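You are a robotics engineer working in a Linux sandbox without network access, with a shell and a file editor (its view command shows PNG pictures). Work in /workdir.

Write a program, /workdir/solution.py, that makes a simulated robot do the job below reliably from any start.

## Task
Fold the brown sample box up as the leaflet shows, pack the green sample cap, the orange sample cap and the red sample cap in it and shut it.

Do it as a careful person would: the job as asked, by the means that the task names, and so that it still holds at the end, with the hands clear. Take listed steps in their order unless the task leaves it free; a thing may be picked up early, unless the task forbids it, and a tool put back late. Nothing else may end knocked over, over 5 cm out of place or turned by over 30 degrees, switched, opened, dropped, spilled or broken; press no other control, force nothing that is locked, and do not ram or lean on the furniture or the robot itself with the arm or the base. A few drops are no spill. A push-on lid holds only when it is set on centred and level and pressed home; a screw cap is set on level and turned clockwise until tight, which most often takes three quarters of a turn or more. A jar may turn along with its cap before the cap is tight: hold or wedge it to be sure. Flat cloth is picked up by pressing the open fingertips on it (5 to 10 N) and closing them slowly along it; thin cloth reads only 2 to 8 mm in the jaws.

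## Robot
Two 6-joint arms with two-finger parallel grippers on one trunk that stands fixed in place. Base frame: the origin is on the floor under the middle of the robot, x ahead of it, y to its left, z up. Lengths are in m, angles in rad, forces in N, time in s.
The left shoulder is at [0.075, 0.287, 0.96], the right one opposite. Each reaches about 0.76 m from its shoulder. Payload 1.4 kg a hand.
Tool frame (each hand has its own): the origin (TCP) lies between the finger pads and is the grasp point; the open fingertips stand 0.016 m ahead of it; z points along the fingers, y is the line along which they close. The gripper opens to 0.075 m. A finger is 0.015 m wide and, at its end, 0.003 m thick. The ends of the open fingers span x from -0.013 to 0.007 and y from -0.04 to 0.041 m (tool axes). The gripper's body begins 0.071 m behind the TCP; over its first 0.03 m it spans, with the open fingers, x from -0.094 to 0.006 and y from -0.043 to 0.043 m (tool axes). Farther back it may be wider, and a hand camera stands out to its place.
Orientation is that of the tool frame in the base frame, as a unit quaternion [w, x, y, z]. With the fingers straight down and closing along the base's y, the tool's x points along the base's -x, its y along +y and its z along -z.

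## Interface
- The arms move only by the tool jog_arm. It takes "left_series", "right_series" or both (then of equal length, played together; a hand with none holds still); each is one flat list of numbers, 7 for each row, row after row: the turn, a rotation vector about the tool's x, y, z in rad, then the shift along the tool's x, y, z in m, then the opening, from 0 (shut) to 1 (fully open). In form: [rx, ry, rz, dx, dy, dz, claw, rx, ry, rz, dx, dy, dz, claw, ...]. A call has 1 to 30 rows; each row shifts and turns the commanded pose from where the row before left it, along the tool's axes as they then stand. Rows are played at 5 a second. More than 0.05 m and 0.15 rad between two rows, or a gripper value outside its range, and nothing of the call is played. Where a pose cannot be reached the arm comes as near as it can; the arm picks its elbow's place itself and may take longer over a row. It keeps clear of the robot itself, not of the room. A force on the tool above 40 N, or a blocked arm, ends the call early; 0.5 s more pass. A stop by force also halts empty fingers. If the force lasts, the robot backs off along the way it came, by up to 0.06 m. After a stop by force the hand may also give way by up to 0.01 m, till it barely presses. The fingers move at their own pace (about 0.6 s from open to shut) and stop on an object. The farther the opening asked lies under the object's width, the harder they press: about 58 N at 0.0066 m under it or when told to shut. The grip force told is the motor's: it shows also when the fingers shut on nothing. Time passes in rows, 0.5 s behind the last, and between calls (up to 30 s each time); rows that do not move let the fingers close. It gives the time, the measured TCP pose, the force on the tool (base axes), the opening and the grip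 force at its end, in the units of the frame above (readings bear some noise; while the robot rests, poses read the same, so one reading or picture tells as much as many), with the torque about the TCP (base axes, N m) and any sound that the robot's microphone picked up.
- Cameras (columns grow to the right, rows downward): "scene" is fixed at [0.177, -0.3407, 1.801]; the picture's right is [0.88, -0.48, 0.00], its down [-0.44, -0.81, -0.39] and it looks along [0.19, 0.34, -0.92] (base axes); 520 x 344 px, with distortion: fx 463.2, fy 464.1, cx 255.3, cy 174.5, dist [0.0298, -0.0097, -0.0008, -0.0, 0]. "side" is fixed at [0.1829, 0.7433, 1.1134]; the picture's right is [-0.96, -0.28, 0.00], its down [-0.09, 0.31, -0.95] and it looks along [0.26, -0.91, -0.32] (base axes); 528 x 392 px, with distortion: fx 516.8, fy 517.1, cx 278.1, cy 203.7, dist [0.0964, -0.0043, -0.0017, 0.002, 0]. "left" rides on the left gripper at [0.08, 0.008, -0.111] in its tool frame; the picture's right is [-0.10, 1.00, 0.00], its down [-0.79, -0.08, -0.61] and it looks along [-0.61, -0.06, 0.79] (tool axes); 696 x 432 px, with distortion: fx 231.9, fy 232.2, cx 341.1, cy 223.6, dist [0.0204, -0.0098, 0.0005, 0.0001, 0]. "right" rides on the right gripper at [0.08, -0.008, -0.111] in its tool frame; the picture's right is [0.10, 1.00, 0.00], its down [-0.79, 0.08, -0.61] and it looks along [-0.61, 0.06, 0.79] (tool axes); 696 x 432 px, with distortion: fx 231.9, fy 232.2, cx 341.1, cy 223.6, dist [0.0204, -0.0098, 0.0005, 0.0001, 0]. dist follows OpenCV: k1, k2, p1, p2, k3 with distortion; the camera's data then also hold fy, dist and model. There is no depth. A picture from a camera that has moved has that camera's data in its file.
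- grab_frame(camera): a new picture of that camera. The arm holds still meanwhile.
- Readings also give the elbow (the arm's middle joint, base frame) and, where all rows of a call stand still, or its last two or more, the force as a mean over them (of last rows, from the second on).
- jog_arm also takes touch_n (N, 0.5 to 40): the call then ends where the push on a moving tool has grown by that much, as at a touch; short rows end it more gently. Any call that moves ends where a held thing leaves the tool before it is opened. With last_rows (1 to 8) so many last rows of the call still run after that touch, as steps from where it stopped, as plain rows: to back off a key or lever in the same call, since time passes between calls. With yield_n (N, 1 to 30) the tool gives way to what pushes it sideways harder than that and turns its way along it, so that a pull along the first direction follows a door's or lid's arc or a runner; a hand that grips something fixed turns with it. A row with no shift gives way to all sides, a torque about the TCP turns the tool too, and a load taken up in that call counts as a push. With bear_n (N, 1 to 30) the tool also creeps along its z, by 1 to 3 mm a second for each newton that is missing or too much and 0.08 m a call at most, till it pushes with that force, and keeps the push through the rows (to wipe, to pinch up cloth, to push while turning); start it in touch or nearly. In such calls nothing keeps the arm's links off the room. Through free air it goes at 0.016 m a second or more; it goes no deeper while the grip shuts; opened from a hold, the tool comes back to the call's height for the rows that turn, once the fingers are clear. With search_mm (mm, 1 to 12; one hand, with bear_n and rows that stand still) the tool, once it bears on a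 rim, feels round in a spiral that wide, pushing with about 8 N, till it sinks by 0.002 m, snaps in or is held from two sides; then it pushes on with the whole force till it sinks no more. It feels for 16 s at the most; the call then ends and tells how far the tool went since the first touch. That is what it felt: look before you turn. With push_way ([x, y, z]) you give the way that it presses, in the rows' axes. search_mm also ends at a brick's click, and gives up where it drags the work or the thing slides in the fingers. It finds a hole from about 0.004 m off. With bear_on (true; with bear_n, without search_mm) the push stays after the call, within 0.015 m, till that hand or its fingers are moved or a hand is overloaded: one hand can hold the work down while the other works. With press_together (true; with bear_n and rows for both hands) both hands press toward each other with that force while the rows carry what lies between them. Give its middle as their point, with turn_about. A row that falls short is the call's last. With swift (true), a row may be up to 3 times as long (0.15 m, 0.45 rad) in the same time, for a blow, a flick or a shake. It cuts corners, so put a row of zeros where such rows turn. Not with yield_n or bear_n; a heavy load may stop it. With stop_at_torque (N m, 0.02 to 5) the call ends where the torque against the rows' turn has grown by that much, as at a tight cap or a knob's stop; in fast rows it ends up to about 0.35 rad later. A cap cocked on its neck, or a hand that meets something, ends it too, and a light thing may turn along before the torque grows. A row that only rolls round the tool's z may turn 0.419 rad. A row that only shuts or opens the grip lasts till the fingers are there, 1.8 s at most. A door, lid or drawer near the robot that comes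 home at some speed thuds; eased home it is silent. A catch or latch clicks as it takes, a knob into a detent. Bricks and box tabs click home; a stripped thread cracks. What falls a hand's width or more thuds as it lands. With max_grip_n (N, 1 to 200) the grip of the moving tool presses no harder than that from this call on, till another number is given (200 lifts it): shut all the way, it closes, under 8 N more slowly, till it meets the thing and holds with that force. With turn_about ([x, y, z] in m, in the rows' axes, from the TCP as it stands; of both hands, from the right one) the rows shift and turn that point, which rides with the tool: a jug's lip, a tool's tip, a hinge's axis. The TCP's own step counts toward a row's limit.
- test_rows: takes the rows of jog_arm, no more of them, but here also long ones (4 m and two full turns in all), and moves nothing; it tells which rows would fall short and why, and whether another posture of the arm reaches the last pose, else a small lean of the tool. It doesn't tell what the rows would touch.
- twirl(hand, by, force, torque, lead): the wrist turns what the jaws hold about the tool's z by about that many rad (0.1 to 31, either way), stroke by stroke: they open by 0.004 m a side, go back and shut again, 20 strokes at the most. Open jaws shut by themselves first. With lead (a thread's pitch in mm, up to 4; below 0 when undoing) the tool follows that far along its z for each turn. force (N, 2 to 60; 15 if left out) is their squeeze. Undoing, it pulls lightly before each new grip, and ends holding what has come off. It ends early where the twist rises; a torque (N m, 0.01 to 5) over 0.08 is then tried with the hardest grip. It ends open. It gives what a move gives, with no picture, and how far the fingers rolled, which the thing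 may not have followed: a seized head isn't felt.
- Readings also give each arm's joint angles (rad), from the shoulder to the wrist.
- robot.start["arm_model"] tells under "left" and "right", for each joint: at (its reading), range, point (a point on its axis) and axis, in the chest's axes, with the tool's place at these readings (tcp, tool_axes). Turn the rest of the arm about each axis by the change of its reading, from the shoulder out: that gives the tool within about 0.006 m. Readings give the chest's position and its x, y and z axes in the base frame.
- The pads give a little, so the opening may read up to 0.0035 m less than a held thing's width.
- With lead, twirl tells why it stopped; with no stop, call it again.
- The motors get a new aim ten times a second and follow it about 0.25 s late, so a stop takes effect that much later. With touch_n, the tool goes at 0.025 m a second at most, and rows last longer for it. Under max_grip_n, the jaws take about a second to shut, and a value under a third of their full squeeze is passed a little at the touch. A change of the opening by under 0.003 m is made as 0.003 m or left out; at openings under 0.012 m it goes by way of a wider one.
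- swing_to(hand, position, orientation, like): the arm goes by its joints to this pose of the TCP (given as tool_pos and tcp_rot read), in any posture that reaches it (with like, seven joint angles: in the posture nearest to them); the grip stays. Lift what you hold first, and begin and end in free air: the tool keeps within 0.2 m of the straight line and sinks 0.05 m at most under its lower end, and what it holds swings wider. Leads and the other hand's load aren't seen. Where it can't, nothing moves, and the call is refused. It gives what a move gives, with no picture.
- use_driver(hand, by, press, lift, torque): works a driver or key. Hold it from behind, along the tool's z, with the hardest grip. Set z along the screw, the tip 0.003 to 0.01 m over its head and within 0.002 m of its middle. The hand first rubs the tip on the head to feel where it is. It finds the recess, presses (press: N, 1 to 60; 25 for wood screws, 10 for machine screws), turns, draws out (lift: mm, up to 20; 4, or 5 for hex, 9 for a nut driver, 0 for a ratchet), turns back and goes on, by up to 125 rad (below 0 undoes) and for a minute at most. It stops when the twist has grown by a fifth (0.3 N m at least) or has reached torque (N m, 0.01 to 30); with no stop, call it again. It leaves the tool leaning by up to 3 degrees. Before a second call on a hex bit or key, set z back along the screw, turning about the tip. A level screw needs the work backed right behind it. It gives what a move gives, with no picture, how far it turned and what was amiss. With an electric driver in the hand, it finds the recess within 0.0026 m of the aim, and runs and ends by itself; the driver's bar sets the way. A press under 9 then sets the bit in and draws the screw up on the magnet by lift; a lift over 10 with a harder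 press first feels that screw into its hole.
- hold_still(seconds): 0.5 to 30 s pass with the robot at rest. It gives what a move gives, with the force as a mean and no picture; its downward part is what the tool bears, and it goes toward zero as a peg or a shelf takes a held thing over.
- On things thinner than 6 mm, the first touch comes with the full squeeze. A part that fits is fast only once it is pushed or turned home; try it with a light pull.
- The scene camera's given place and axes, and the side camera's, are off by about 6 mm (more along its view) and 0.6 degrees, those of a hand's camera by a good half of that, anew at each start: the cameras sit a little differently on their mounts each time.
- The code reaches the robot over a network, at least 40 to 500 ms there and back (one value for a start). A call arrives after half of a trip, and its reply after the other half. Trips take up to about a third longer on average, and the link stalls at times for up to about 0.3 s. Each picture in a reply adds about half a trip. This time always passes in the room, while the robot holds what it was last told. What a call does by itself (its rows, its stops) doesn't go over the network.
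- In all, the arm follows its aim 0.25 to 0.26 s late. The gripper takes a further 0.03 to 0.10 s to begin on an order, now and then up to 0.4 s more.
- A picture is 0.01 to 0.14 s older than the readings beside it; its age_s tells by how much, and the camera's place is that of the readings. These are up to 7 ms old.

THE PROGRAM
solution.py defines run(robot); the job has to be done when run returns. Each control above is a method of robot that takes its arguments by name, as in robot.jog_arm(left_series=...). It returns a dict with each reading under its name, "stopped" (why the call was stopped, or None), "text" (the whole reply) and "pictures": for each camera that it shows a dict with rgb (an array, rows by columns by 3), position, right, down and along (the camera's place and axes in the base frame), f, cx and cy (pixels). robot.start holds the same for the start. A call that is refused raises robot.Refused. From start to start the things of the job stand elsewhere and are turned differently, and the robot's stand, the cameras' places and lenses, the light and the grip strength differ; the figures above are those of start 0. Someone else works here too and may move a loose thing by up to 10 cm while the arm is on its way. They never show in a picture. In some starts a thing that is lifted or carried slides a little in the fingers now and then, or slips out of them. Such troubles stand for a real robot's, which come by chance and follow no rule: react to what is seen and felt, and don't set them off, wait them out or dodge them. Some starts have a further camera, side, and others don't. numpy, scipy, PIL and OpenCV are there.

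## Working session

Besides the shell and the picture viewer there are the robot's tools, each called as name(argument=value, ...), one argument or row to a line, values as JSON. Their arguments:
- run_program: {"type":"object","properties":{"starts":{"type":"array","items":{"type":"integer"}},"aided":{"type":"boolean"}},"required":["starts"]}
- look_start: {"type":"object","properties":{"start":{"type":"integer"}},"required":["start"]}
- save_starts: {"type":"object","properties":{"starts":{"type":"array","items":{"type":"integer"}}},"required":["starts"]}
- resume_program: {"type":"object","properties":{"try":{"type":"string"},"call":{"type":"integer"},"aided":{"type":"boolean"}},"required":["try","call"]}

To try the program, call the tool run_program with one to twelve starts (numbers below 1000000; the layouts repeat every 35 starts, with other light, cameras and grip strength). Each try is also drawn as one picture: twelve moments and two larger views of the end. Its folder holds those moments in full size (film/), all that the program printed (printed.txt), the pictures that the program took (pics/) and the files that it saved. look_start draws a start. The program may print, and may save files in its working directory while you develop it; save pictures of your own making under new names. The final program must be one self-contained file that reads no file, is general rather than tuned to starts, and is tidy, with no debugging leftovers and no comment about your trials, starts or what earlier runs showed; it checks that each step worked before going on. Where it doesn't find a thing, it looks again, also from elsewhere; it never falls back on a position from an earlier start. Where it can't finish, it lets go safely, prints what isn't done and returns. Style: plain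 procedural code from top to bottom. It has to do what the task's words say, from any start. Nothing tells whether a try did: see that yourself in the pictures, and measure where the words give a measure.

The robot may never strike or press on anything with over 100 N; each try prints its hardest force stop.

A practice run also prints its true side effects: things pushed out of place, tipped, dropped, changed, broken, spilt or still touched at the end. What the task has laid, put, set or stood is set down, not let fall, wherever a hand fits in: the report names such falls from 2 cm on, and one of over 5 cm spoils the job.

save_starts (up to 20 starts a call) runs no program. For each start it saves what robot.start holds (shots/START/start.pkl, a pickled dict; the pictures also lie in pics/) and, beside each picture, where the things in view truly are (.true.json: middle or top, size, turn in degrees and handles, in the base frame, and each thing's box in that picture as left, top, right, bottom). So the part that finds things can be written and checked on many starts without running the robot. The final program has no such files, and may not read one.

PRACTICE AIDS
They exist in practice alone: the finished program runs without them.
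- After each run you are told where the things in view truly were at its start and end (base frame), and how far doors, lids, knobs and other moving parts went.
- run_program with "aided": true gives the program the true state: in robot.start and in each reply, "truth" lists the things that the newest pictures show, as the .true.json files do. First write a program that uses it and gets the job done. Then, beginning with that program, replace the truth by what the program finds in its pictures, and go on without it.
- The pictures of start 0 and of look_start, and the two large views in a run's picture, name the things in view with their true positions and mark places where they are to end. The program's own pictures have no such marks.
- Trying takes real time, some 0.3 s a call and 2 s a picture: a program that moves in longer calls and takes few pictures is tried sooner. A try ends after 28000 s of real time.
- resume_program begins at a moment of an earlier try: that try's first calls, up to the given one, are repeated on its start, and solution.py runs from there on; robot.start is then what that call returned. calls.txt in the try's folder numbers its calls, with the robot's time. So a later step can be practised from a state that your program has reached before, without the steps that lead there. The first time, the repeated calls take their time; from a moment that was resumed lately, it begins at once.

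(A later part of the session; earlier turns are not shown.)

```bash
cd /workdir; cat src/a_arms.py
```

```text
"""Folds a die-cut mailer box, packs three caps in it and shuts it, with two arms.

The flat blank first serves as a calibration target for both arms. Each crease is then started by a pinch, folded
well past its place to beat the spring of the card, and measured in the hand cameras against a jointed model.
The base frame is in metres. The box frame is in millimetres: u from the front wall to the lid, v to the left of
that, z up from the table. Angles of tools and creases are in degrees, joint angles in radians.
"""
import re
from contextlib import suppress
from itertools import cycle, product
from types import SimpleNamespace

import cv2
import numpy as np
from scipy.ndimage import (binary_fill_holes, distance_transform_edt, gaussian_filter1d, map_coordinates,
                           uniform_filter1d)
from scipy.optimize import least_squares
from scipy.spatial.transform import Rotation

HANDS = ("left", "right")
SIDE = {"left": 1, "right": -1}
OTHER = {"left": "right", "right": "left"}
TABLE = 0.74
UP = np.array([0.0, 0.0, 1.0])
FINGERS_DOWN = np.diag([-1.0, 1.0, -1.0])
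WRIST_TO_TOOL = np.array([[0.0, 0, 1], [0, 1, 0], [-1, 0, 0]])
TOOL_OFFSET = np.array([0.044, 0, 0.1663])
JOINT_LOW = np.array([-2.58, -1.535, 0.27, -1.535, 0.035, -2.059])
JOINT_HIGH = np.array([3.01, 2.059, 3.054, 1.535, 3.106, 2.059])
JOINT_STIFFNESS = np.array([80, 80, 80, 10, 10, 10.0])
JOINT_FRICTION = np.radians([0.4, 1.1, 0.85, 1.0, 0.75, 0.8])
JOINT_PLAY = np.radians([0.14, 0.09, 0.08, 0.16, 0.14, 0.25])
JOINT_SAG = np.radians([0, 0, 0, 0.7, 0.7, 0.3])
FULL_GRIP = 200
# The robot keeps these balls (x, y, z in the tool frame, radius) off its shoulders and the block under its trunk.
# The first two ride on the fingers.
GUARD_BALLS = np.array([(-15, 0, -47, 49), (-15, 0, -47, 49), (-69, 0, -87, 61), (85, 0, -124, 33),
                        (-44, 0, -166, 45)]) / 1000
TRUNK = np.array([0.144, 0.414, 0.85])
LEAFLET_TOP = TABLE + 0.27

NOW = SimpleNamespace(robot=None, reply=None, sounds="", box=None, free=None, leaflets=None, caps={}, places={},
                      table_warmth={})
ARM = {hand: SimpleNamespace() for hand in HANDS}


class Trouble(Exception):
    """A move was stopped or can't be made, or a check failed."""


# ---------------------------------------------------------------- geometry

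def rot(vector):
    return cv2.Rodrigues(np.asarray(vector, float))[0]


def rotvec(matrix):
    return cv2.Rodrigues(matrix)[0].ravel()


def about(axis, degrees):
    return rot(np.asarray(axis, float) * np.radians(degrees))


def norm(vector):
    return float(np.linalg.norm(vector))


def sin(degrees):
    return np.sin(np.radians(degrees))


def cos(degrees):
    return np.cos(np.radians(degrees))


def wrap(degrees):
    return (degrees + 180) % 360 - 180


def facing(yaw, pitch=0.0, roll=0.0):
    """Fingers down and the camera looking toward yaw; pitch tips the fingers that way, roll to the left of it."""
    return about(UP, yaw) @ about((1, 0, 0), roll) @ about((0, -1, 0), pitch) @ FINGERS_DOWN


def fingertip(x=1.0, y=0.0):
    """A point in the plane of the fingertips, from millimetres along the tool's x and y."""
    return np.array([x, y, 16.0]) / 1000


# ---------------------------------------------------------------- arm model

def shoulder(hand):
    return np.array([0.06, 0.3 * SIDE[hand], 0.96])


def chain(hand, q):
    """The nominal tool place and axes, and the place and axis of each joint."""
    s = SIDE[hand]
    links = (((0, 0, -s), 0, (0.02, 0, 0)), ((0, 1, 0), 0, (0, 0, 0.264)), ((0, 1, 0), np.pi / 2, (0.245, 0, 0.06)),
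             ((0, 1, 0), 0, (0.074, 0, 0)), ((0, 0, s), np.pi / 2, (0, 0, 0)), ((-s, 0, 0), 0, (0, 0, 0)))
    place, turn, origins, axes = shoulder(hand), np.eye(3), [], []
    for angle, (axis, zero, link) in zip(q, links):
        origins.append(place)
        axes.append(turn @ axis)
        turn = turn @ rot(np.multiply(axis, angle - zero))
        place = place + turn @ link
    turn = turn @ WRIST_TO_TOOL
    return place + turn @ TOOL_OFFSET, turn, np.array(origins), np.array(axes)


def jacobian(hand, q, point):
    place, turn, origins, axes = chain(hand, q)
    return np.cross(axes, place + turn @ point - origins).T


def inverse(hand, place, turn):
    """The nominal joint angles for a tool pose."""
    s = SIDE[hand]
    wrist = place - turn @ TOOL_OFFSET - shoulder(hand)
    swing = np.arctan2(wrist[1], wrist[0])
    local = rot(-swing * UP) @ turn @ WRIST_TO_TOOL.T
    dip = np.arctan2(-local[2, 0], local[0, 0])
    out, up = np.hypot(*wrist[:2]) - 0.02 - 0.074 * np.cos(dip), wrist[2] + 0.074 * np.sin(dip)
    upper, fore = 0.264, np.hypot(0.245, 0.06)
    stretch = (out ** 2 + up ** 2 - upper ** 2 - fore ** 2) / (2 * upper * fore)
    if abs(stretch) > 1:
        raise Trouble(f"the {hand} arm can't reach {np.round(place, 3)}")
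    bend = np.arccos(stretch)
    lift = np.arctan2(out, up) - np.arctan2(fore * np.sin(bend), upper + fore * np.cos(bend))
    elbow = bend + np.arctan2(0.06, 0.245)
    return np.array([-s * swing, lift, elbow, dip - lift - elbow + np.pi / 2,
                     np.pi / 2 + s * np.arcsin(np.clip(local[1, 0], -1, 1)),
                     -s * np.arctan2(-local[1, 2], local[1, 1])])


def sag(hand, q):
    """How far the wrist joints give under the gripper's weight."""
    return JOINT_SAG * jacobian(hand, q, (-0.035, 0, -0.1))[2] * -8.8


def true_pose(hand, q, error):
    """The tool pose for joint readings q. error holds six joint offsets, then the shoulder's shift and tilt."""
    q = q + error[:6]
    place, turn = chain(hand, q + sag(hand, q))[:2]
    tilt = rot((*error[9:11], 0))
    return shoulder(hand) + error[6:9] + tilt @ (place - shoulder(hand)), tilt @ turn


def solve(hand, at, turn, point, spare=0.03):
    """The joint readings at which a point of the tool truly lies at the given place."""
    error = ARM[hand].error
    tilt = rot((*error[9:11], 0)).T
    q = inverse(hand, shoulder(hand) + tilt @ (at - turn @ point - shoulder(hand) - error[6:9]), tilt @ turn)
    q = q - sag(hand, q) - error[:6]
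    if np.any(q < JOINT_LOW + spare) or np.any(q > JOINT_HIGH - spare):
        raise Trouble(f"a joint of the {hand} arm is at its limit for {np.round(at, 3)}")
    return q


def clearance(hand, at, turn, point=fingertip(), opening=0):
    """How far the arm keeps off the robot and the leaflets; far below zero for a joint near its limit."""
    try:
        q = solve(hand, at, turn, point, spare=0.1)
    except Trouble:
        return -1
    place, axes, origins, _ = chain(hand, q)
    balls = place + GUARD_BALLS[:, :3] @ axes.T + np.outer((1, -1, 0, 0, 0), axes[:, 1]) * opening / 2000
    to_trunk = np.linalg.norm(np.maximum(np.abs(balls) - TRUNK, 0), axis=1)
    to_shoulder = np.linalg.norm(np.maximum(np.abs(balls - shoulder(hand)) - 0.048 * UP, 0), axis=1) - 0.04
    wrist = np.array([0.3 * origins[2] + 0.7 * origins[3], origins[3], origins[4]])
    to_leaflets = np.maximum(sample(NOW.leaflets, cell(wrist)), wrist[:, 2] - LEAFLET_TOP) - 0.045
    return min((np.minimum(to_trunk, to_shoulder) - GUARD_BALLS[:, 3]).min(), to_leaflets.min()) if q[2] > 0.62 else -1


def can_reach(hand, at, turn, opening=0):
    return clearance(hand, at, turn, opening=opening) > 0.011


def less_play(hand, q):
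    """Joint readings, less the play on the side that each motor pulls to."""
    return q - JOINT_PLAY * np.clip((ARM[hand].command_q - q) / (JOINT_FRICTION - JOINT_PLAY), -1, 1)


def joints(hand):
    return less_play(hand, np.delete(NOW.reply[hand + "_joint angles"], 2))


def where(hand):
    """The true place of the tool point in use, and the tool's axes."""
    place, turn = true_pose(hand, joints(hand), ARM[hand].error)
    return place + turn @ ARM[hand].aim["point"], turn


def gap(hand):
    return NOW.reply[hand + "_gripper_width"] * 1000


# ---------------------------------------------------------------- moving

def rebase(hand):
    """Takes the measured pose as the command, as the robot does at the start and after a stop."""
    arm = ARM[hand]
    w, x, y, z = NOW.reply[hand + "_tcp_rot"]
    arm.command = np.array(NOW.reply[hand + "_tool_pos"]), Rotation.from_quat([x, y, z, w]).as_matrix()
    arm.command_q = np.delete(NOW.reply[hand + "_joint angles"], 2)


def reset_command(hand):
    """A row that falls short leaves the robot's command unknown. A swing to where the hand is makes it known again."""
    rebase(hand)
    with suppress(NOW.robot.Refused):
        NOW.reply = NOW.robot.swing_to(hand=hand, position=NOW.reply[hand + "_tool_pos"],
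                                       orientation=NOW.reply[hand + "_tcp_rot"], like=NOW.reply[hand + "_joint angles"])


def aim_here(hand):
    arm = ARM[hand]
    arm.q, arm.heading = joints(hand), np.zeros(6)
    at, turn = where(hand)
    arm.aim.update(at=at, turn=turn, push=np.zeros(3))


def to(at=None, turn=None, gap=None, push=None, point=None):
    """A waypoint: the place of a tool point, the tool's axes, the opening in mm and the force to push with."""
    given = dict(at=at, turn=turn, gap=gap, push=push, point=point)
    return {key: value for key, value in given.items() if value is not None}


def use(hand, point):
    """Steers another point of the tool from now on."""
    aim = ARM[hand].aim
    aim.update(at=aim["at"] + aim["turn"] @ (point - aim["point"]), point=point)


def target(hand, q, aim):
    """The joint command that leads q by the friction and by what it takes to push as aimed."""
    arm = ARM[hand]
    arm.heading = np.clip(arm.heading + (q - arm.q) / np.radians(0.15), -1, 1)
    arm.q = q
    lead = np.where(arm.heading > 0, *arm.friction) * arm.heading
    lead = lead + jacobian(hand, q, aim["point"]).T @ aim["push"] / JOINT_STIFFNESS
    return np.clip(q + lead, JOINT_LOW + 0.02, JOINT_HIGH - 0.02), aim["gap"]


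def row(hand, q, opening):
    arm = ARM[hand]
    (place, turn), (new_place, new_turn) = arm.command, chain(hand, q)[:2]
    shift, twist = turn.T @ (new_place - place), rotvec(turn.T @ new_turn)
    share = 1 / max(1, norm(shift) / 0.049, norm(twist) / 0.148)
    arm.command, arm.command_q = (place + turn @ shift * share, turn @ rot(twist * share)), q
    return [float(value) for value in (*twist * share, *shift * share, np.clip(opening / 75, 0, 1))]


def play(targets, **options):
    """Plays joint commands for one or both hands. Springy card can look like a lost load: that stop is passed."""
    NOW.sounds = ""
    for _ in range(20):
        count = len(next(iter(targets.values())))
        if not count:
            return
        idle = {hand: [(arm.command_q, arm.aim["gap"])] * count for hand, arm in ARM.items()}
        series = {hand + "_series": [value for step in steps[:30] for value in row(hand, *step)]
                  for hand, steps in targets.items()}
        NOW.reply = NOW.robot.jog_arm(**series, **options)
        text = NOW.reply["text"]
        NOW.sounds += " ".join(re.findall("heard.*", text))
        if not NOW.reply["stopped"]:
            if "out of reach" in text:
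                for hand in targets:
                    reset_command(hand)
                break
            targets = {hand: steps[30:] for hand, steps in targets.items()}
            continue
        for hand in HANDS:
            rebase(hand)
        stop = re.search(r"stopped in row (\d+)", text)
        if not stop or "left the tool" not in text:
            break
        done = min(int(stop.group(1)), count) - 1
        targets = {hand: steps[done:done + 1] + steps[done:] for hand, steps in {**idle, **targets}.items()}
    for hand in HANDS:
        aim_here(hand)
    raise Trouble(f"a move was cut short ({NOW.reply['stopped'] or 'out of reach'})")


def blend(start, end, share):
    mixed = {key: start[key] + (end[key] - start[key]) * share for key in ("at", "push", "point")}
    return dict(mixed, gap=end["gap"], turn=start["turn"] @ rot(rotvec(start["turn"].T @ end["turn"]) * share))


def move(ways, step=0.025, turn_step=0.11, push_step=5, hold=1, **options):
    """Moves one or both hands along straight lines through their waypoints, then holds for some rows."""
    aims = {hand: [ARM[hand].aim] for hand in ways}
    for leg in zip(*ways.values()):
        ends = {hand: (aims[hand][-1], {**aims[hand][-1], **way}) for hand, way in zip(ways, leg)}
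        count = max(max(1, norm(b["at"] - a["at"]) / step, norm(b["point"] - a["point"]) / step,
                        norm(rotvec(a["turn"].T @ b["turn"])) / turn_step, norm(b["push"] - a["push"]) / push_step)
                    for a, b in ends.values())
        count = int(np.ceil(count - 1e-6))
        for hand in ways:
            aims[hand] += [blend(*ends[hand], (i + 1) / count) for i in range(count)]
    aims = {hand: steps[1:] + steps[-1:] * hold for hand, steps in aims.items()}
    poses = {hand: [solve(hand, aim["at"], aim["turn"], aim["point"]) for aim in aims[hand]] for hand in ways}
    for hand in ways:
        ARM[hand].aim = aims[hand][-1]
    play({hand: [target(hand, *pair) for pair in zip(poses[hand], aims[hand])] for hand in ways}, **options)


def go(hand, *ways, **options):
    move({hand: ways}, **options)


def travel(ways, hold=0, **options):
    """Moves one or both hands by their joints through free air."""
    aims = {hand: {**ARM[hand].aim, "push": np.zeros(3), "point": fingertip(), **way} for hand, way in ways.items()}
    ends = {hand: (ARM[hand].q, solve(hand, aim["at"], aim["turn"], aim["point"])) for hand, aim in aims.items()}
    count = 1
    for hand in ways:
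        poses = [chain(hand, q) for q in np.linspace(*ends[hand], 11)]
        for a, b in zip(poses, poses[1:]):
            count = max(count, 10 * norm(b[0] - a[0]) / 0.04, 10 * norm(rotvec(a[1].T @ b[1])) / 0.125)
        ARM[hand].aim = aims[hand]
    shares = np.minimum(1, np.arange(1, np.ceil(count) + 1 + hold) / np.ceil(count))
    play({hand: [target(hand, a + (b - a) * share, aims[hand]) for share in shares]
          for hand, (a, b) in ends.items()}, **options)


def settle(hand, tries=2):
    """Learns each joint's friction from where it came to rest, and closes in on the aim."""
    arm = ARM[hand]
    for left in range(tries, -1, -1):
        arm.q = joints(hand)
        lag = (arm.command_q - arm.q) * arm.heading
        for j in np.flatnonzero(np.abs(arm.heading) > 0.99):
            arm.friction[int(arm.heading[j] < 0), j] = np.clip(lag[j], 0.2 * JOINT_FRICTION[j], 2.4 * JOINT_FRICTION[j])
        if not left or norm(where(hand)[0] - arm.aim["at"]) < 0.0012:
            return
        go(hand, to(), hold=2)


def servo(ways, most, **options):
    """Follows waypoints against a load, each hand pushing harder (up to most newtons) for what it falls short."""
    for leg in zip(*ways.values()):
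        move({hand: [way] for hand, way in zip(ways, leg)}, **options)
        for hand in ways:
            aim = ARM[hand].aim
            levers = jacobian(hand, joints(hand), aim["point"])
            push = aim["push"] + 0.6 * np.linalg.solve(levers / JOINT_STIFFNESS @ levers.T, aim["at"] - where(hand)[0])
            aim["push"] = push * most / max(most, norm(push))


def wait(seconds):
    NOW.reply = NOW.robot.hold_still(seconds=seconds)
```

```bash
cd /workdir; cat src/d_moves.py
```

```text
# ---------------------------------------------------------------- looking at the box

def box_top():
    return max(solid[:, 2].max() for solid in solids(NOW.box))


def measure(views, guesses, loose, turns, reach):
    """Places the box, scans the loose creases (name -> range) from each guess, and refines the best outcome."""
    outcomes = []
    for guess in guesses:
        box = search(views, {**NOW.box, **guess}, turns, reach)
        box = fit(views, box, dict(x=0.01, y=0.01, yaw=3), (0.001, 0.004), (10, 6)).box
        for name in list(loose) * min(2, len(loose)):
            box[name] = scan(views, box, name, *loose[name])
        outcomes.append((coverage(views, box), box))
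    spread = {"x": 0.01, "y": 0.01, "yaw": 3, **dict.fromkeys(PANELS, 0.6), **dict.fromkeys(loose, 6)}
    return fit(views, max(outcomes, key=lambda pair: pair[0])[1], spread, (0.0007, 0.003), (6, 4, 3))


def survey(loose=None, guesses=({},)):
    """Brings NOW.box up to date from a view of each hand, and gives these. Looks again from higher up if it must."""
    for higher, enough in ((0, 0.7), (0.04, 0.62), (0.08, 0.55)):
        middle = spot(30, 0)
        x, y = np.clip(middle[0] - 0.05, 0.3, 0.38), np.clip(middle[1], -0.06, 0.06)
        z = max(TABLE + 0.13, box_top() + 0.05) + higher
        ways = {hand: to(np.array([x, y + s * 0.15, z]), facing(0, 8, -s * 8), 0) for hand, s in SIDE.items()}
        for hand in HANDS:
            rise(hand, z - 0.03)
        try:
            for hand in HANDS:
                if SIDE[hand] * (ARM[hand].aim["at"][1] - y) < -0.05:
                    travel({hand: ways[hand]})
            travel(ways, hold=4, max_grip_n=FULL_GRIP)
        except Trouble:
            back_off()
            continue
        views = [take_view(hand) for hand in HANDS]
        for turns, reach in ((range(-15, 16, 5), 0.05), (range(-42, 43, 6), 0.2), (range(-180, 180, 6), 0.25)):
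            result = measure(views, guesses, loose or {}, turns, reach)
            if result.hits > 70 and result.share > enough:
                NOW.box = result.box
                return views
    raise Trouble("the box can't be made out in the pictures")


# ---------------------------------------------------------------- simple moves

def rise(hand, z):
    """Straight up to a height, or as far toward it as the arm reaches."""
    at, turn = ARM[hand].aim["at"], ARM[hand].aim["turn"]
    for height in np.arange(z, at[2] + 0.01, -0.015):
        if can_reach(hand, np.append(at[:2], height), turn):
            with suppress(Trouble):
                go(hand, to(np.append(at[:2], height), push=np.zeros(3)), hold=0)
            return


def come(hand, way, alone=True):
    """Brings a hand to a place over the work. Unless the other hand is holding the box, it makes room."""
    parting = {OTHER[hand]: resting(OTHER[hand])} if alone else {}
    travel({hand: way, **parting}, max_grip_n=FULL_GRIP)


def hover(hand, way, over=0.012, high=0.06, tries=2, alone=True, up=UP):
    """Comes down to just over a waypoint, and settles there."""
    come(hand, dict(way, at=way["at"] + high * up), alone)
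    go(hand, to(way["at"] + over * up), step=0.015, hold=3)
    settle(hand, tries)


def press(hand, at, turn, force, alone=True):
    """Holds the card down with the closed fingertips."""
    hover(hand, to(at, turn, 0), high=0.075, tries=1, alone=alone)
    go(hand, to(at), to(push=-force * UP), step=0.005, push_step=2.5)


def lift_off(hand, height=0.075):
    go(hand, to(push=np.zeros(3)), to(ARM[hand].aim["at"] + height * UP), push_step=7, hold=0)


def check_card(hand):
    if not 0.9 < gap(hand) < 6:
        raise Trouble(f"the {hand} hand isn't holding the card")


def take(hand, at, turn, opening=30, high=0.06, alone=True):
    """Grips standing card by its faces."""
    hover(hand, to(at, turn, opening), 0.03, high, 1, alone, -turn[:, 2])
    go(hand, to(at), step=0.012, hold=2)
    go(hand, to(gap=0), hold=2, max_grip_n=40)
    check_card(hand)


def leave(hand, opening=30, back=0.05):
    aim = ARM[hand].aim
    go(hand, to(gap=opening), to(), to(aim["at"] - back * aim["turn"][:, 2]), hold=0, max_grip_n=FULL_GRIP)


def leaning(yaw, to_u=0.0, to_v=0.0):
    """Tool axes in the box's frame: looking toward yaw, with the fingers tipped toward u and v."""
    return rot(along(np.radians(to_v), -np.radians(to_u), 0)) @ facing(NOW.box["yaw"] + yaw)


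def astride(out, pitch, roll):
    """Tool axes with the jaws across a crease whose panel points to out. The tool looks along the crease, away from
    the robot; pitch tips the fingers that way, and roll outward."""
    axis = along(out[1], -out[0], 0)
    return about(axis, roll) @ facing(np.degrees(np.arctan(axis[1] / axis[0])), pitch)


def finger(out, outer, opening, x):
    """The tip of the finger on the outer (1) or inner (-1) side of a crease, when the jaws stand astride it."""
    return fingertip(x, outer * np.sign(astride(out, 0, 0)[:, 1] @ along(*out, 0)) * opening / 2)


def first_reachable(hand, options, poses):
    """The first option for which the hand reaches all of poses(option) with room to spare, else the roomiest."""
    rooms = []
    for option in options:
        rooms.append(min(clearance(hand, *pose) for pose in poses(option)))
        if rooms[-1] > 0.018:
            break
    if max(rooms) < -0.005:
        raise Trouble(f"the box lies out of the {hand} hand's reach")
    return options[np.argmax(rooms)]


def back_off():
    """Stops pushing, sets a held cap down, lets go and draws both hands out of the work."""
    for hand in HANDS:
        aim_here(hand)
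    with suppress(Trouble):
        move({hand: [to()] for hand in HANDS})
    for hand in HANDS:
        aim = ARM[hand].aim
        if aim["at"][2] > TABLE + 0.12 and gap(hand) < 0.9:
            continue
        if gap(hand) > 45 and aim["gap"] == 0:
            with suppress(Trouble):
                go(hand, to(np.append(aim["at"][:2], max(TABLE + 0.011, aim["at"][2] - 0.06))), step=0.008)
        with suppress(Trouble):
            go(hand, to(gap=min(75, gap(hand) + 20)), max_grip_n=FULL_GRIP)
        with suppress(Trouble):
            leave(hand, ARM[hand].aim["gap"], 0.04)
        rise(hand, TABLE + 0.13)


def achieve(what, done, act, tries, loose=None, guesses=({},)):
    """Acts and looks until the box shows what is wanted."""
    for _ in range(tries):
        if done():
            return
        try:
            act()
        except (Trouble, NOW.robot.Refused) as trouble:
            print(f"{what}: {trouble}")
            back_off()
        survey(loose, guesses)
    if not done():
        raise Trouble(f"couldn't {what}")


# ---------------------------------------------------------------- shifting the box

def lies_at(x, y, yaw, near=0.014, degrees=5):
    return np.hypot(NOW.box["x"] - x, NOW.box["y"] - y) < near and abs(wrap(NOW.box["yaw"] - yaw)) < degrees


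# Small panels, in the box's frame: a fingertip on one of them takes the blank along in any direction
DRAG_POINTS = ([(u, s * v) for s in (1, -1) for u, v in ((-88, 121), (0, 122), (85, 121), (180, 111))]
               + [(246, 0), (-134, 0)])


def drag_stroke(goal, pivot):
    """Slides the flat blank under two fingertips: to the pivot, then round it, then to the goal."""
    middle, twist = spot(50, 0, 3), wrap(goal[2] - NOW.box["yaw"])
    end = np.append(goal[:2], middle[2]) + about(UP, goal[2]) @ (0.05, 0, 0)
    if abs(twist) > 30:
        end = np.append(pivot, middle[2])
        twist = 0 if norm(end - middle) > 0.045 else np.clip(twist, -70, 70)

    def track(u, v, share):
        return np.array([middle + (end - middle) * part + about(UP, twist * part) @ (spot(u, v, 3) - middle)
                         for part in np.linspace(0, 1.1 * share, 9)])

    def turn(hand, at):
        return facing(-SIDE[hand] * 15, np.interp(at[0], (0.22, 0.36, 0.42, 0.56), (-18, -5, 8, 30)), -SIDE[hand] * 14)

    def pulls(hand, places):
        ways = [(b, (b - a) / max(norm(b - a), 1e-4)) for a, b in zip(places, places[1:])]
        return [to(at + 0.003 * way, turn(hand, at), push=4 * way - 9 * UP) for at, way in ways]

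    options = []
    for share in (1, 0.7, 0.4):
        tracks = [track(u, v, share) for u, v in DRAG_POINTS]
        tracks = [places for places in tracks if places[:, 0].min() > max(0.24, table_edges()[0] + 0.025)]
        options += [(np.abs(left[:, :2] - (0.38, 0.15)).mean() + np.abs(right[:, :2] - (0.38, -0.15)).mean() - share,
                     share, {"left": left, "right": right})
                    for left in tracks for right in tracks if (left - right)[:, 1].min() > 0.15]
    for _, share, tips in sorted(options, key=lambda option: option[0]):
        if all(can_reach(hand, at + lift * UP, turn(hand, at))
               for hand in HANDS for at in tips[hand] for lift in (0, 0.05)):
            break
    else:
        raise Trouble("the blank lies out of reach")
    travel({hand: to(tips[hand][0] + 0.04 * UP, turn(hand, tips[hand][0]), 0) for hand in HANDS})
    move({hand: [to(tips[hand][0] + 0.01 * UP)] for hand in HANDS}, step=0.015, hold=2)
    move({hand: [to(tips[hand][0]), to(push=-9 * UP)] for hand in HANDS}, step=0.005, push_step=3)
    move({hand: pulls(hand, tips[hand]) for hand in HANDS}, step=0.015)
    move({hand: [to(where(hand)[0], push=np.zeros(3)), to(where(hand)[0] + 0.05 * UP)] for hand in HANDS}, hold=0)
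    x, y = (middle + (end - middle) * share - about(UP, twist * share) @ along(0.05, 0, 0))[:2]
    NOW.box.update(x=x, y=y, yaw=NOW.box["yaw"] + twist * share)


def carry_stroke(goal):
    """Slides the box toward the goal by one of its standing sides, as far as one grip allows."""
    start = np.array([NOW.box[key] for key in POSE])
    change = np.array([goal[0] - start[0], goal[1] - start[1], wrap(goal[2] - start[2])])

    def pose(share, side, heading, pitch):
        x, y, yaw = start + change * share
        return np.array([x, y, TABLE + 0.022]) + about(UP, yaw) @ (0, side * 0.102, 0), facing(yaw + heading, pitch)

    sides = [s for name, s in SIDE.items() if abs(NOW.box[name + " side"] - 90) < 15]
    manners = [(0, 0), (0, 12), (180, 0)] + [(180, 12)] * int(NOW.box["back"] < 20)
    options = [(-10 * share + pitch / 20 - 3 * SIDE[hand] * pose(share / 2, s, 0, 0)[0][1],
                hand, share, s, heading, pitch)
               for hand in HANDS for s in sides for heading, pitch in manners for share in (1, 0.6, 0.3)]
    for _, hand, share, *grip in sorted(options):
        path = [pose(part, *grip) for part in np.linspace(0, share, 9)]
        if all(can_reach(hand, at + lift * UP, turn) for at, turn in path for lift in (0, 0.06)):
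            take(hand, *path[0])
            go(hand, *[to(at + 0.002 * UP, turn) for at, turn in path[1:]], hold=2)
            NOW.box.update(zip(POSE, start + change * share))
            leave(hand)
            return
    raise Trouble("no side of the box can be gripped")


def bring(goal):
    achieve("bring the box into place", lambda: lies_at(*goal), lambda: carry_stroke(goal), 7)


# ---------------------------------------------------------------- creasing

KEPT = 0.585  # the share of a fold that stays when the card is let go


def pinch(hand, crease, out, length, roll, grip):
    """Starts a flat crease: one finger holds the card down behind it, the other catches the edge and rolls it up."""
    at = spot(*(np.array(crease) - (66 - length) * np.array(out)), 3)
    pitch = first_reachable(hand, range(0, 18, 2), lambda p: [(at, astride(out, p, 32), finger(out, -1, 50, 1))])
    x = 1 if pitch < 8 else 5
    hover(hand, to(at, astride(out, pitch, roll), 72, point=finger(out, -1, 75, x)))
    go(hand, to(at), to(push=-16 * UP), step=0.005, push_step=3)
    go(hand, to(gap=40, point=finger(out, -1, 66, x)), hold=2, max_grip_n=grip)
    go(hand, to(turn=astride(out, pitch, 32), point=finger(out, -1, 50, x)), turn_step=0.09, hold=0)
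    go(hand, to(gap=75, point=finger(out, -1, 75, x)), to(push=np.zeros(3)), to(at + 0.01 * UP),
       to(at + 0.05 * UP, astride(out, pitch, 5)), push_step=10, hold=0, max_grip_n=FULL_GRIP)


def lying_low(crease, out, far, pitch):
    """The place, axes and point of a hand whose lower fingertip skims the table, far from a crease."""
    return spot(*(np.array(crease) + far * np.array(out)), 4.5), astride(out, pitch, -62), finger(out, 1, 30, 5)


def fork(hand, crease, out, length, depth, pitch, alone=True):
    """Slides one finger under a raised panel, to depth from its crease, and closes the other on it."""
    at, turn, point = lying_low(crease, out, length + 8, pitch)
    hover(hand, to(at, turn, 30, point=point), over=0.0025, high=0.055, alone=alone)
    go(hand, *[to(lying_low(crease, out, far, pitch)[0]) for far in (length + 2, depth)], step=0.006, hold=2)
    go(hand, to(point=finger(out, 1, 16, 5)), to(gap=0, point=finger(out, 1, -8, 5)), hold=2, max_grip_n=50)
    use(hand, fingertip(5))
    check_card(hand)


def fold(hand, crease, out, length, top, slide):
    """Folds a panel over to top degrees and eases it back. The box slides along to keep the arm in reach."""
    def pose(angle, pitch, slid):
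        far = 19 * cos(angle) + slid
        return spot(*(np.array(crease) + far * np.array(out)), 3 + 19 * sin(angle)), astride(out, pitch, angle - 90)

    def over(pitch):
        return [pose(angle, pitch, slide * (angle - 28) / (top - 28)) for angle in np.linspace(38, top, 8)]

    pitch = first_reachable(hand, range(8, 36, 2), lambda p: over(p) + [lying_low(crease, out, length + 8, p)])
    fork(hand, crease, out, length, 21, pitch)
    go(hand, *[to(*step) for step in over(pitch)], hold=2)
    wait(8)
    go(hand, *[to(*pose(top * (KEPT + (1 - KEPT) * share), pitch, slide * share)) for share in np.linspace(1, 0, 5)])
    leave(hand)


def start_crease(hand, names, crease, out, length, elsewhere):
    """Pinches, each time a little differently, until the panel's edge stands high enough for a finger."""
    manners = zip(cycle((0, 0, 1, 0.5, -0.5)), cycle((-4.2, -4.2, -5.7, -3.2)), cycle((10, 10, 13)))

    def act():
        shift, roll, grip = next(manners)
        pinch(hand, np.array(crease) + shift * np.array(elsewhere), out, length, roll, grip)

    achieve("lift the " + names[0], lambda: length * sin(sum(NOW.box[name] for name in names)) > 9.5, act, 16,
            dict.fromkeys(names[:1], (0, 44)))


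def stand_up(hand, name, crease, out, length, top=152, slide=0):
    """Folds a panel to top degrees, so that it springs back to where it is wanted."""
    def act():
        start_crease(hand, [name], crease, out, length, 20 * np.abs(out[::-1]))
        fold(hand, crease, out, length, top, slide)
        NOW.box[name] = top * KEPT

    ears = {child: (-30, 20) for child, panel in PANELS.items() if panel[0] == name}
    achieve("fold the " + name, lambda: NOW.box[name] > top * KEPT - 12, act, 3, {name: (0, 110), **ears})
```

```bash
cd /workdir; cat src/f_steps.py
```

```text
# ---------------------------------------------------------------- the steps

FRONTWARD, LIDWARD = (-1, 0), (1, 0)
FLEX = 0.0005  # how far a fingertip gives sideways, unseen by the joints, for each newton
# Where a hand lies low on the table beside the box, for each of the box's working places
LOW_ZONES = {"left side": [rectangle(-70, 130, -270, 0), rectangle(-155, 262, -200, 0)],
             "right side": [rectangle(-70, 130, 0, 270), rectangle(-155, 262, 0, 200)],
             "front": [rectangle(-285, 0, -80, 110)], "lid": [rectangle(0, 390, -100, 110)]}
ROUTE = ("right side", "left side", "right side", "front", "lid")


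def set_up():
    """Calibrates, finds the table and the caps, and chooses where the box is to lie for each step."""
    views = calibrate()
    map_table(views[1:])
    for colour in CAPS:
        NOW.caps[colour] = find_cap(views, colour)
        if NOW.caps[colour] is None:
            locate(colour)
    near, far, right = table_edges()
    left = {x: room((x, 0), (0, 1)) for x in (0.4, 0.44, 0.48)}
    x, y = np.clip(far - 0.2, 0.395, 0.41), np.clip(right + 0.35, -0.05, 0.06)
    shift = np.clip(0.325 - min(left.values()), 0, 0.03)
    NOW.places = {"pivot": (np.clip(min(near + 0.15, far - 0.255), 0.33, 0.43), y / 2),
                  "right side": (x, 0.035, 194), "left side": (x, -0.035 - shift, 166),
                  "front": (np.clip(near + 0.19, 0.34, 0.42), y, 98),
                  "lid": (max(0.365, near + 0.13), np.clip(min(y, left[0.4] - 0.5), -0.14, 0), 98),
                  "right wing": (max(0.38, near + 0.13), 0.01, 225),
                  "left wing": (max(0.365, near + 0.13), np.clip(left[0.48] - 0.45, -0.13, -0.02), 135),
                  "flap": (max(0.375, near + 0.13), np.clip(left[0.44] - 0.38, -0.04, 0), 86)}


def fold_sides():
    """The blank is turned lid toward the robot, so that each hand has the other-named side next to it."""
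    clear_way(ROUTE)
    for hand in HANDS[::-1]:
        goal = NOW.places[hand + " side"]
        if hand == "right":
            achieve("turn the blank round", lambda: lies_at(*goal), lambda: drag_stroke(goal, NOW.places["pivot"]), 14)
        bring(goal)
        out = (0, -SIDE[hand])
        stand_up(hand, OTHER[hand] + " side", (20, out[1] * 101.5), out, 41, slide=70)


def fold_ear(hand, name):
    """Grips an ear from above and twists it in, its tip lifted over the slots, while the other hand holds the base."""
    side, end = SIDE[OTHER[hand]], PANELS[name][2][0]
    hinge = np.array([end * 63.2, side * (101.5 + 22.5 * cos(NOW.box[OTHER[hand] + " side"]))])

    def pose(angle, pitch):
        way, lift = np.array([end * cos(angle), -side * sin(angle)]), min(angle, 90) / 30
        heading = NOW.box["yaw"] + np.degrees(np.arctan2(way[1], way[0]))
        return spot(*hinge + 33 * way, 23 + lift), facing(heading, pitch + lift)

    def arc(option):
        return [pose(angle, option[1]) for angle in np.linspace(option[0], 147, 10)]

    options = [(start, pitch) for start in np.arange(max(0, NOW.box[name]), 120, 3) for pitch in (0, 3, 6, 9)]
    start, pitch = first_reachable(hand, sorted(options, key=sum), arc)
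    press(OTHER[hand], spot(0, -side * 54, 3), leaning(180, -5, side * 27), 9)
    take(hand, pose((start + NOW.box[name]) / 2, pitch)[0], pose(start, pitch)[1], 40, alone=False)
    go(hand, *[to(*step) for step in arc((start, pitch))[1:]], turn_step=0.14, hold=2)
    check_card(hand)
    wait(8)
    go(hand, *[to(*pose(angle, pitch)) for angle in np.linspace(147, 87, 4)], turn_step=0.14)
    leave(hand)
    lift_off(OTHER[hand])
    NOW.box[name] = 87


def fold_ears():
    for hand in HANDS[::-1]:
        for name in (OTHER[hand] + " front ear", OTHER[hand] + " back ear"):
            bring(NOW.places[OTHER[hand] + " side"])
            achieve("fold the " + name, lambda: NOW.box[name] > 50, lambda: fold_ear(hand, name), 4, {name: (-30, 100)})
            NOW.box[name] = 87


def on_front(front, top, far, off=0.0, v=0.0):
    """A place on the straight inner wall: far from its crease, and off its outer face."""
    angle = front + top
    return spot(-66.7 - 41 * cos(front) - (6.8 + far) * cos(angle) - off * sin(angle), v,
                1.5 + 41 * sin(front) + (6.8 + far) * sin(angle) - off * cos(angle))


def hold_for_front():
    press("left", spot(25, -25, 3), leaning(-110, -38, -8), 16)


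def raise_front():
    """Takes the inner wall and lifts the whole front by it, pulling inward so that the base crease takes the bend."""
    def way(front, force):
        top = 20 - front / 10
        return to(on_front(front, top, 15, v=12), astride(FRONTWARD, 18, front + top - 90),
                  push=force * along(sin(front), 0, cos(front)))

    start_crease("right", ["top", "inner"], (-111, 10), FRONTWARD, 43.5, (0, 20))
    hold_for_front()
    fork("right", (-66.7, 12), FRONTWARD, 88, 66, 18, alone=False)
    go("right", *[way(front, 3.5) for front in np.linspace(12, 93, 8)], hold=2)
    wait(6)
    go("right", *[way(front, 0) for front in np.linspace(90, 55, 4)])
    leave("right", back=0.045)
    lift_off("left")
    NOW.box.update(front=52, top=16)


def roll_front():
    """One finger rolls the inner wall over and down; the jaws squeeze both walls together and press the tabs home."""
    def way(at, lean, opening, push=None):
        return to(at, astride(FRONTWARD, 12, -lean), opening, push, finger(FRONTWARD, -1, opening + 3, 5))

    def over(front, top, lean, opening, force, off=3):
        return way(on_front(front, top, 27, off), lean, opening, force * along(sin(front + top), 0, cos(front + top)))

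    def inside(z, opening, lean=0):
        return way(spot(opening - 66.7, 0, z), lean, opening)

    hold_for_front()
    front, top = NOW.box["front"], NOW.box["top"] + NOW.box["inner"]
    if top < 70:
        first = over(front, top, 50, 45, 0, off=14)
        come("right", dict(first, at=first["at"] + along(-0.02, 0, 0.04)), alone=False)
        go("right", first, hold=2)
        go("right", over(front + 3, top + 4, 50, 45, 0), over(72, top + 6, 48, 45, 1.5), over(90, top + 9, 45, 45, 3),
           over(90, 60, 38, 45, 4.5), over(90, 75, 30, 42, 5), over(90, 90, 22, 40, 4), step=0.01, hold=0)
    else:
        hover("right", way(spot(-70, 0, 52), 35, 43), over=0, alone=False)
        go("right", way(spot(-50, 0, 54), 30, 43, along(2, 0, 0)),
           way(spot(-31, 0, 48), 24, 41, along(2, 0, -1)), step=0.01)
    servo({"right": [inside(36, 35, 12), inside(28, 33, 4), inside(21, 31), inside(16, 29), inside(15, 27)]},
          14, step=0.008)
    go("right", *[inside(14, opening) for opening in (23, 19, 15, 10)], step=0.008)
    go("right", to(gap=0))
    go("right", to(), max_grip_n=12)
    for force in (12, 20, 26, 32):
        go("right", to(push=-force * UP), push_step=3, hold=2)
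        if "click" in NOW.sounds:
            break
    go("right", to(push=np.zeros(3)), hold=0)
    leave("right", 35, 0.06)
    press("right", spot(-62, 0, 45), astride(FRONTWARD, 12, 0), 22, alone=False)
    lift_off("right")
    lift_off("left")


def fold_front():
    clear_way(ROUTE[3:])
    bring(NOW.places["front"])
    achieve("raise the front wall", lambda: NOW.box["front"] > 35, raise_front, 3, {"front": (0, 90), "top": (0, 60)})
    achieve("roll the front wall over and lock it", lambda: NOW.box["front"] > 82, roll_front, 5,
            {"front": (30, 94), "top": (0, 92)},
            ({}, dict(front=89, top=89, inner=91), dict(front=52, top=54, inner=63)))
    NOW.box.update(front=89, top=89, inner=91)


def on_lid(back, lid, far, off=0.0, v=0.0):
    """A place on the lid: far from its crease, and off its inner face."""
    angle = back + lid
    return spot(66.6 + 41 * cos(back) + far * cos(angle) - off * sin(angle), v,
                1.5 + 41 * sin(back) + far * sin(angle) + off * cos(angle))


def behind_lid(back, lid, opening=0, force=None):
    """A left fingertip against the lid's outside. While the lid is low, that is near its free edge."""
    angle = back + lid
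    far = np.interp(angle, (30, 85), (132 if NOW.box["flap"] < 30 else 90, 66))
    lean = np.interp(angle, (30, 90, 138, 147, 153), (62, 48, 45, 39, 35))
    push = None if force is None else force * along(-sin(angle), 0, cos(angle))
    return to(on_lid(back, lid, far, -1.5), astride(LIDWARD, max(2, 14 - angle / 8), -lean), opening, push,
              finger(LIDWARD, -1, opening + 3, 4))


def behind_back(back, lean):
    """The open left jaws, one fingertip against the back wall's outside and the other over the lid."""
    return to(on_lid(back, 0, -11, -3), astride(LIDWARD, 2, -lean), 72, point=finger(LIDWARD, 1, 75, 4))


def hold_front_wall():
    press("right", spot(-62.5, 0, 44), leaning(-90, 35, -10), 15)
    go("right", to(push=along(2.5, 0, -15)))


def get_behind(first):
    """The left hand comes in from behind the box."""
    come("left", dict(first, at=first["at"] + along(0.055, 0, 0.08)), alone=False)
    go("left", to(first["at"] + along(0.045, 0, 0.007)), first, step=0.015)


def prop_lid():
    """Tips the box by one of its sides, so that a left finger gets under the flat lid."""
    def pose(tilt, side):
        edge, tip = spot(-68, 0), about(along(0, -1, 0), tilt)
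        return edge + tip @ (spot(15, side * 102, 22) - edge), tip @ facing(NOW.box["yaw"])

    side = first_reachable("right", (1, -1), lambda s: [pose(10, s), (pose(0, s)[0] + 0.06 * UP, pose(0, s)[1])])
    take("right", *pose(0, side))
    go("right", to(*pose(10, side)), turn_step=0.04, hold=2)
    check_card("right")
    get_behind(behind_lid(4, 0))
    go("right", to(*pose(4, side)), turn_step=0.04, hold=2)
    leave("right", back=0.06)


def push_lid_upright(back, lid):
    go("left", *[behind_lid(angle, max(lid, 0), force=1) for angle in np.linspace(back, 90, 8)], step=0.015)


def draw_back(hand, u):
    aim = ARM[hand].aim
    go(hand, to(aim["at"] + along(u / 1000, 0, 0.02), push=np.zeros(3)), hold=0)


def raise_lid():
    """The lid is the lever: the crease under the back wall bears most, and takes the bend."""
    back, lid = NOW.box["back"], NOW.box["lid"]
    lying = back + lid < 16
    if lying:
        prop_lid()
    press("right", spot(8, -35, 3), leaning(-90, 33), 15, alone=not lying)
    if not lying:
        get_behind(behind_lid(back - 12, lid))
    push_lid_upright(max(back, 8), lid)
    go("left", behind_lid(90, 7, force=1.5))
    wait(8)
    go("left", *[behind_lid(angle, 0, force=0) for angle in (80, 65, 50, 35)], step=0.015)
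    draw_back("left", 50)
    lift_off("right")
    NOW.box["back"] = 48


def fold_back():
    """Caps on the lid's side are first brought round to the front, while the way over the box is still open."""
    ahead = (GRID - spot(0, 0)[:2]) @ along(1, 0, 0)[:2]
    for colour in CAPS:
        if in_box(flat(NOW.caps[colour]))[0] > 30:
            move_cap(colour, -np.maximum(*map(reach_map, HANDS)) - (ahead > -0.03))
            survey()
    clear_way(("lid", "right wing", "left wing", "flap", "lid"), back=48)
    survey()
    bring(NOW.places["lid"])
    achieve("raise the back wall", lambda: NOW.box["back"] > 33, raise_lid, 5, {"back": (0, 90), "lid": (-10, 50)})


def fold_on_lid(hand, name, grips, top):
    """Takes a wing or the flap by its faces, turns it to top degrees and eases it back. A grip is a place on the blank
    and the slant, toward the hand's own side, from which the fingers come down along the lid."""
    def pose(angle, u, v, slant):
        place, turn = panel_frames({**NOW.box, name: angle})[name]
        x, z = flat([sin(slant), SIDE[hand] * cos(slant)]), flat([-cos(slant), SIDE[hand] * sin(slant)])
        return place + turn @ (u, v, 0) / 1000, turn @ np.array([x, np.cross(z, x), z]).T

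    def arc(grip):
        return [pose(angle, *grip) for angle in np.linspace(NOW.box[name], top, 11)]

    grip = first_reachable(hand, grips, arc)
    if name == "flap":
        hold_front_wall()
    else:
        press(OTHER[hand], spot(-20, 0, 3), facing(SIDE[hand] * 30, 10, SIDE[hand] * 10), 12)
    take(hand, *arc(grip)[0], 40, 0.085, alone=False)
    go(hand, *[to(*step) for step in arc(grip)[1:]], turn_step=0.14, hold=2)
    check_card(hand)
    wait(8)
    go(hand, *[to(*pose(angle, *grip)) for angle in np.linspace(top, top * KEPT, 4)], turn_step=0.14)
    leave(hand)
    lift_off(OTHER[hand])
    NOW.box[name] = top * KEPT


def fold_wings():
    """Each hand folds the wing that lies next to it; the left one then folds the flap."""
    jobs = [(hand + " wing", hand, OTHER[hand] + " wing",
             [(196, -SIDE[hand] * 117, slant) for slant in (27, 22, 32, 17)], 153) for hand in HANDS[::-1]]
    jobs.append(("flap", "left", "flap", [(248, v, slant) for v in (0, 45) for slant in (-30, -38, -46, -54)], 100))
    for place, hand, name, grips, top in jobs:
        bring(NOW.places[place])
        achieve("fold the " + name, lambda: NOW.box[name] > top * KEPT - 16,
                lambda: fold_on_lid(hand, name, grips, top), 4, {name: (0, 110), "back": (22, 70)})


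def is_packed(views, colour):
    inside = footprint([np.array([spot(u, v) for u, v in rectangle(-60, 60, -98, 98)])])
    return sum((from_above(view, cap_colours(view)[colour], CAP_HEIGHT) * inside).sum() for view in views) > 220


def pack():
    """The slots are filled from near to far, so that the broad side of the fingers faces the empty part of the box."""
    bring(NOW.places["lid"])
    loose = CAPS
    for _ in range(3):
        for colour in loose:
            move_cap(colour)
            views = survey()
        loose = [colour for colour in CAPS if not is_packed(views, colour)]
        if not loose:
            return
        for colour in loose:
            locate(colour)
    raise Trouble("the caps don't all lie in the box")


def lid_under_finger():
    """How far the lid is bent, going by the left fingertip that lies on it while the other backs the wall."""
    at, turn = where("left")
    u, _, z = in_box(at + turn @ (finger(LIDWARD, -1, 75, 4) - finger(LIDWARD, 1, 75, 4)))
    return np.degrees(np.arctan2(68 - u, z - 42))


def lower_lid():
    """Stands the back wall up and bends the lid over it, no farther than leaves the flap room to swing in.
    A lid bent before mustn't meet the ears on the way."""
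    back, lid = NOW.box["back"], max(NOW.box["lid"], 2)
    hold_front_wall()
    if lid < 25:
        get_behind(behind_lid(back - 14, lid))
        push_lid_upright(back, lid)
        go("left", behind_lid(90, lid, 72, 1.5), hold=3)
        servo({"left": [behind_lid(90, angle, 72) for angle in np.linspace(lid, 57, 5)[1:]]}, 4.5, step=0.012)
    else:
        get_behind(behind_back(back - 8, 62))
        servo({"left": [behind_back(back, lean) for back, lean in ((60, 62), (70, 62), (80, 58), (88, 50), (90, 42))]},
              8, step=0.012)
        aim_here("left")
    for force in np.arange(0, 5, 0.6):
        go("left", dict(behind_back(90, 39), push=along(-1, 0, -force)), step=0.012, hold=3)
        if lid_under_finger() > 58:
            return


def over_corner(lid, flap, force=0.0):
    """The right jaws astride the lid's front corner: the steered fingertip on the flap, the other over the lid."""
    at = on_lid(90, lid, 123 + 22 * cos(flap) + 1.5 * sin(flap), 22 * sin(flap) - 1.5 * cos(flap))
    return to(at + along(FLEX * force, 0, 0), astride(FRONTWARD, 12, 49 - lid), 38, along(force, 0, -force / 2),
              finger(FRONTWARD, 1, 38, 5))


def backstop(force, lean=38):
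    way = behind_back(90, lean)
    return dict(way, at=way["at"] - along(FLEX * force, 0, 0), push=along(-force, 0, 0))


def let_lid_up():
    """The left hand holds the lid down till the right one is clear, or the springing lid would drag the box along."""
    go("left", dict(behind_back(90, 25), push=along(-2, 0, -5)), step=0.008)
    lift_off("right", 0.06)
    go("right", to(spot(-120, 0, 135)), hold=0)
    go("left", *[dict(behind_back(*step), push=np.zeros(3)) for step in ((88, 50), (78, 60), (60, 62), (42, 62))],
       step=0.012)
    draw_back("left", 50)


def tuck_flap():
    """Bends the flap in, a little farther each time, until it goes down behind the front wall."""
    go("right", to(push=np.zeros(3)), to(spot(-80, 0, 62)), to(spot(-115, 0, 80)), to(spot(-110, 0, 125)), hold=0)
    go("right", over_corner(56, 20), over_corner(61, 35), hold=3)
    settle("right", tries=1)
    path = ((63, 45, 0), (64, 57, 1), (65, 70, 2.5), (66, 85, 4.5), (68, 94, 6))
    move({"left": [backstop(max(2, force)) for *_, force in path],
          "right": [over_corner(*step) for step in path]}, step=0.005)
    for flap in (100, 106, 112, 118):
        above, below = (over_corner(lid, flap, 6.5) for lid in (70, 78))
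        del above["push"], below["push"]
        servo({"left": [to()] * 2, "right": [above] * 2}, 11, step=0.005, hold=2)
        go("right", below, step=0.005, hold=3)
        short = in_box(where("right")[0]) - in_box(below["at"])
        if short[2] < 4 and short[0] > -7:
            return
    let_lid_up()
    raise Trouble("the flap doesn't get past the front wall")


def close_lid():
    """Once the lid is bent it stands over the sides, and the box can't be shifted by them any more."""
    if NOW.box["lid"] < 25 and not lies_at(*NOW.places["lid"], near=0.04, degrees=14):
        bring(NOW.places["lid"])
    lower_lid()
    tuck_flap()
    level = astride(FRONTWARD, 12, 3)
    move({"left": [backstop(4, 44), backstop(3, 48)],
          "right": [to(spot(-61, 0, 60), level, push=along(1, 0, -3)), to(spot(-63, 0, 44.5), push=-9 * UP)]},
         step=0.006, hold=2)
    wait(8)
    draw_back("left", 60)
    lift_off("right")


def shut():
    achieve("shut the lid", lambda: NOW.box["back"] > 80 and NOW.box["back"] + NOW.box["lid"] > 173, close_lid, 5,
            {"back": (22, 94), "lid": (-10, 100)}, ({}, dict(back=88, lid=94, flap=84), dict(back=55, lid=55, flap=57)))


STEPS = (("finding the things", set_up), ("the sides", fold_sides), ("the ears", fold_ears),
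         ("the front wall", fold_front), ("the back wall", fold_back), ("the wings and the flap", fold_wings),
         ("packing the caps", pack), ("shutting the lid", shut))
```

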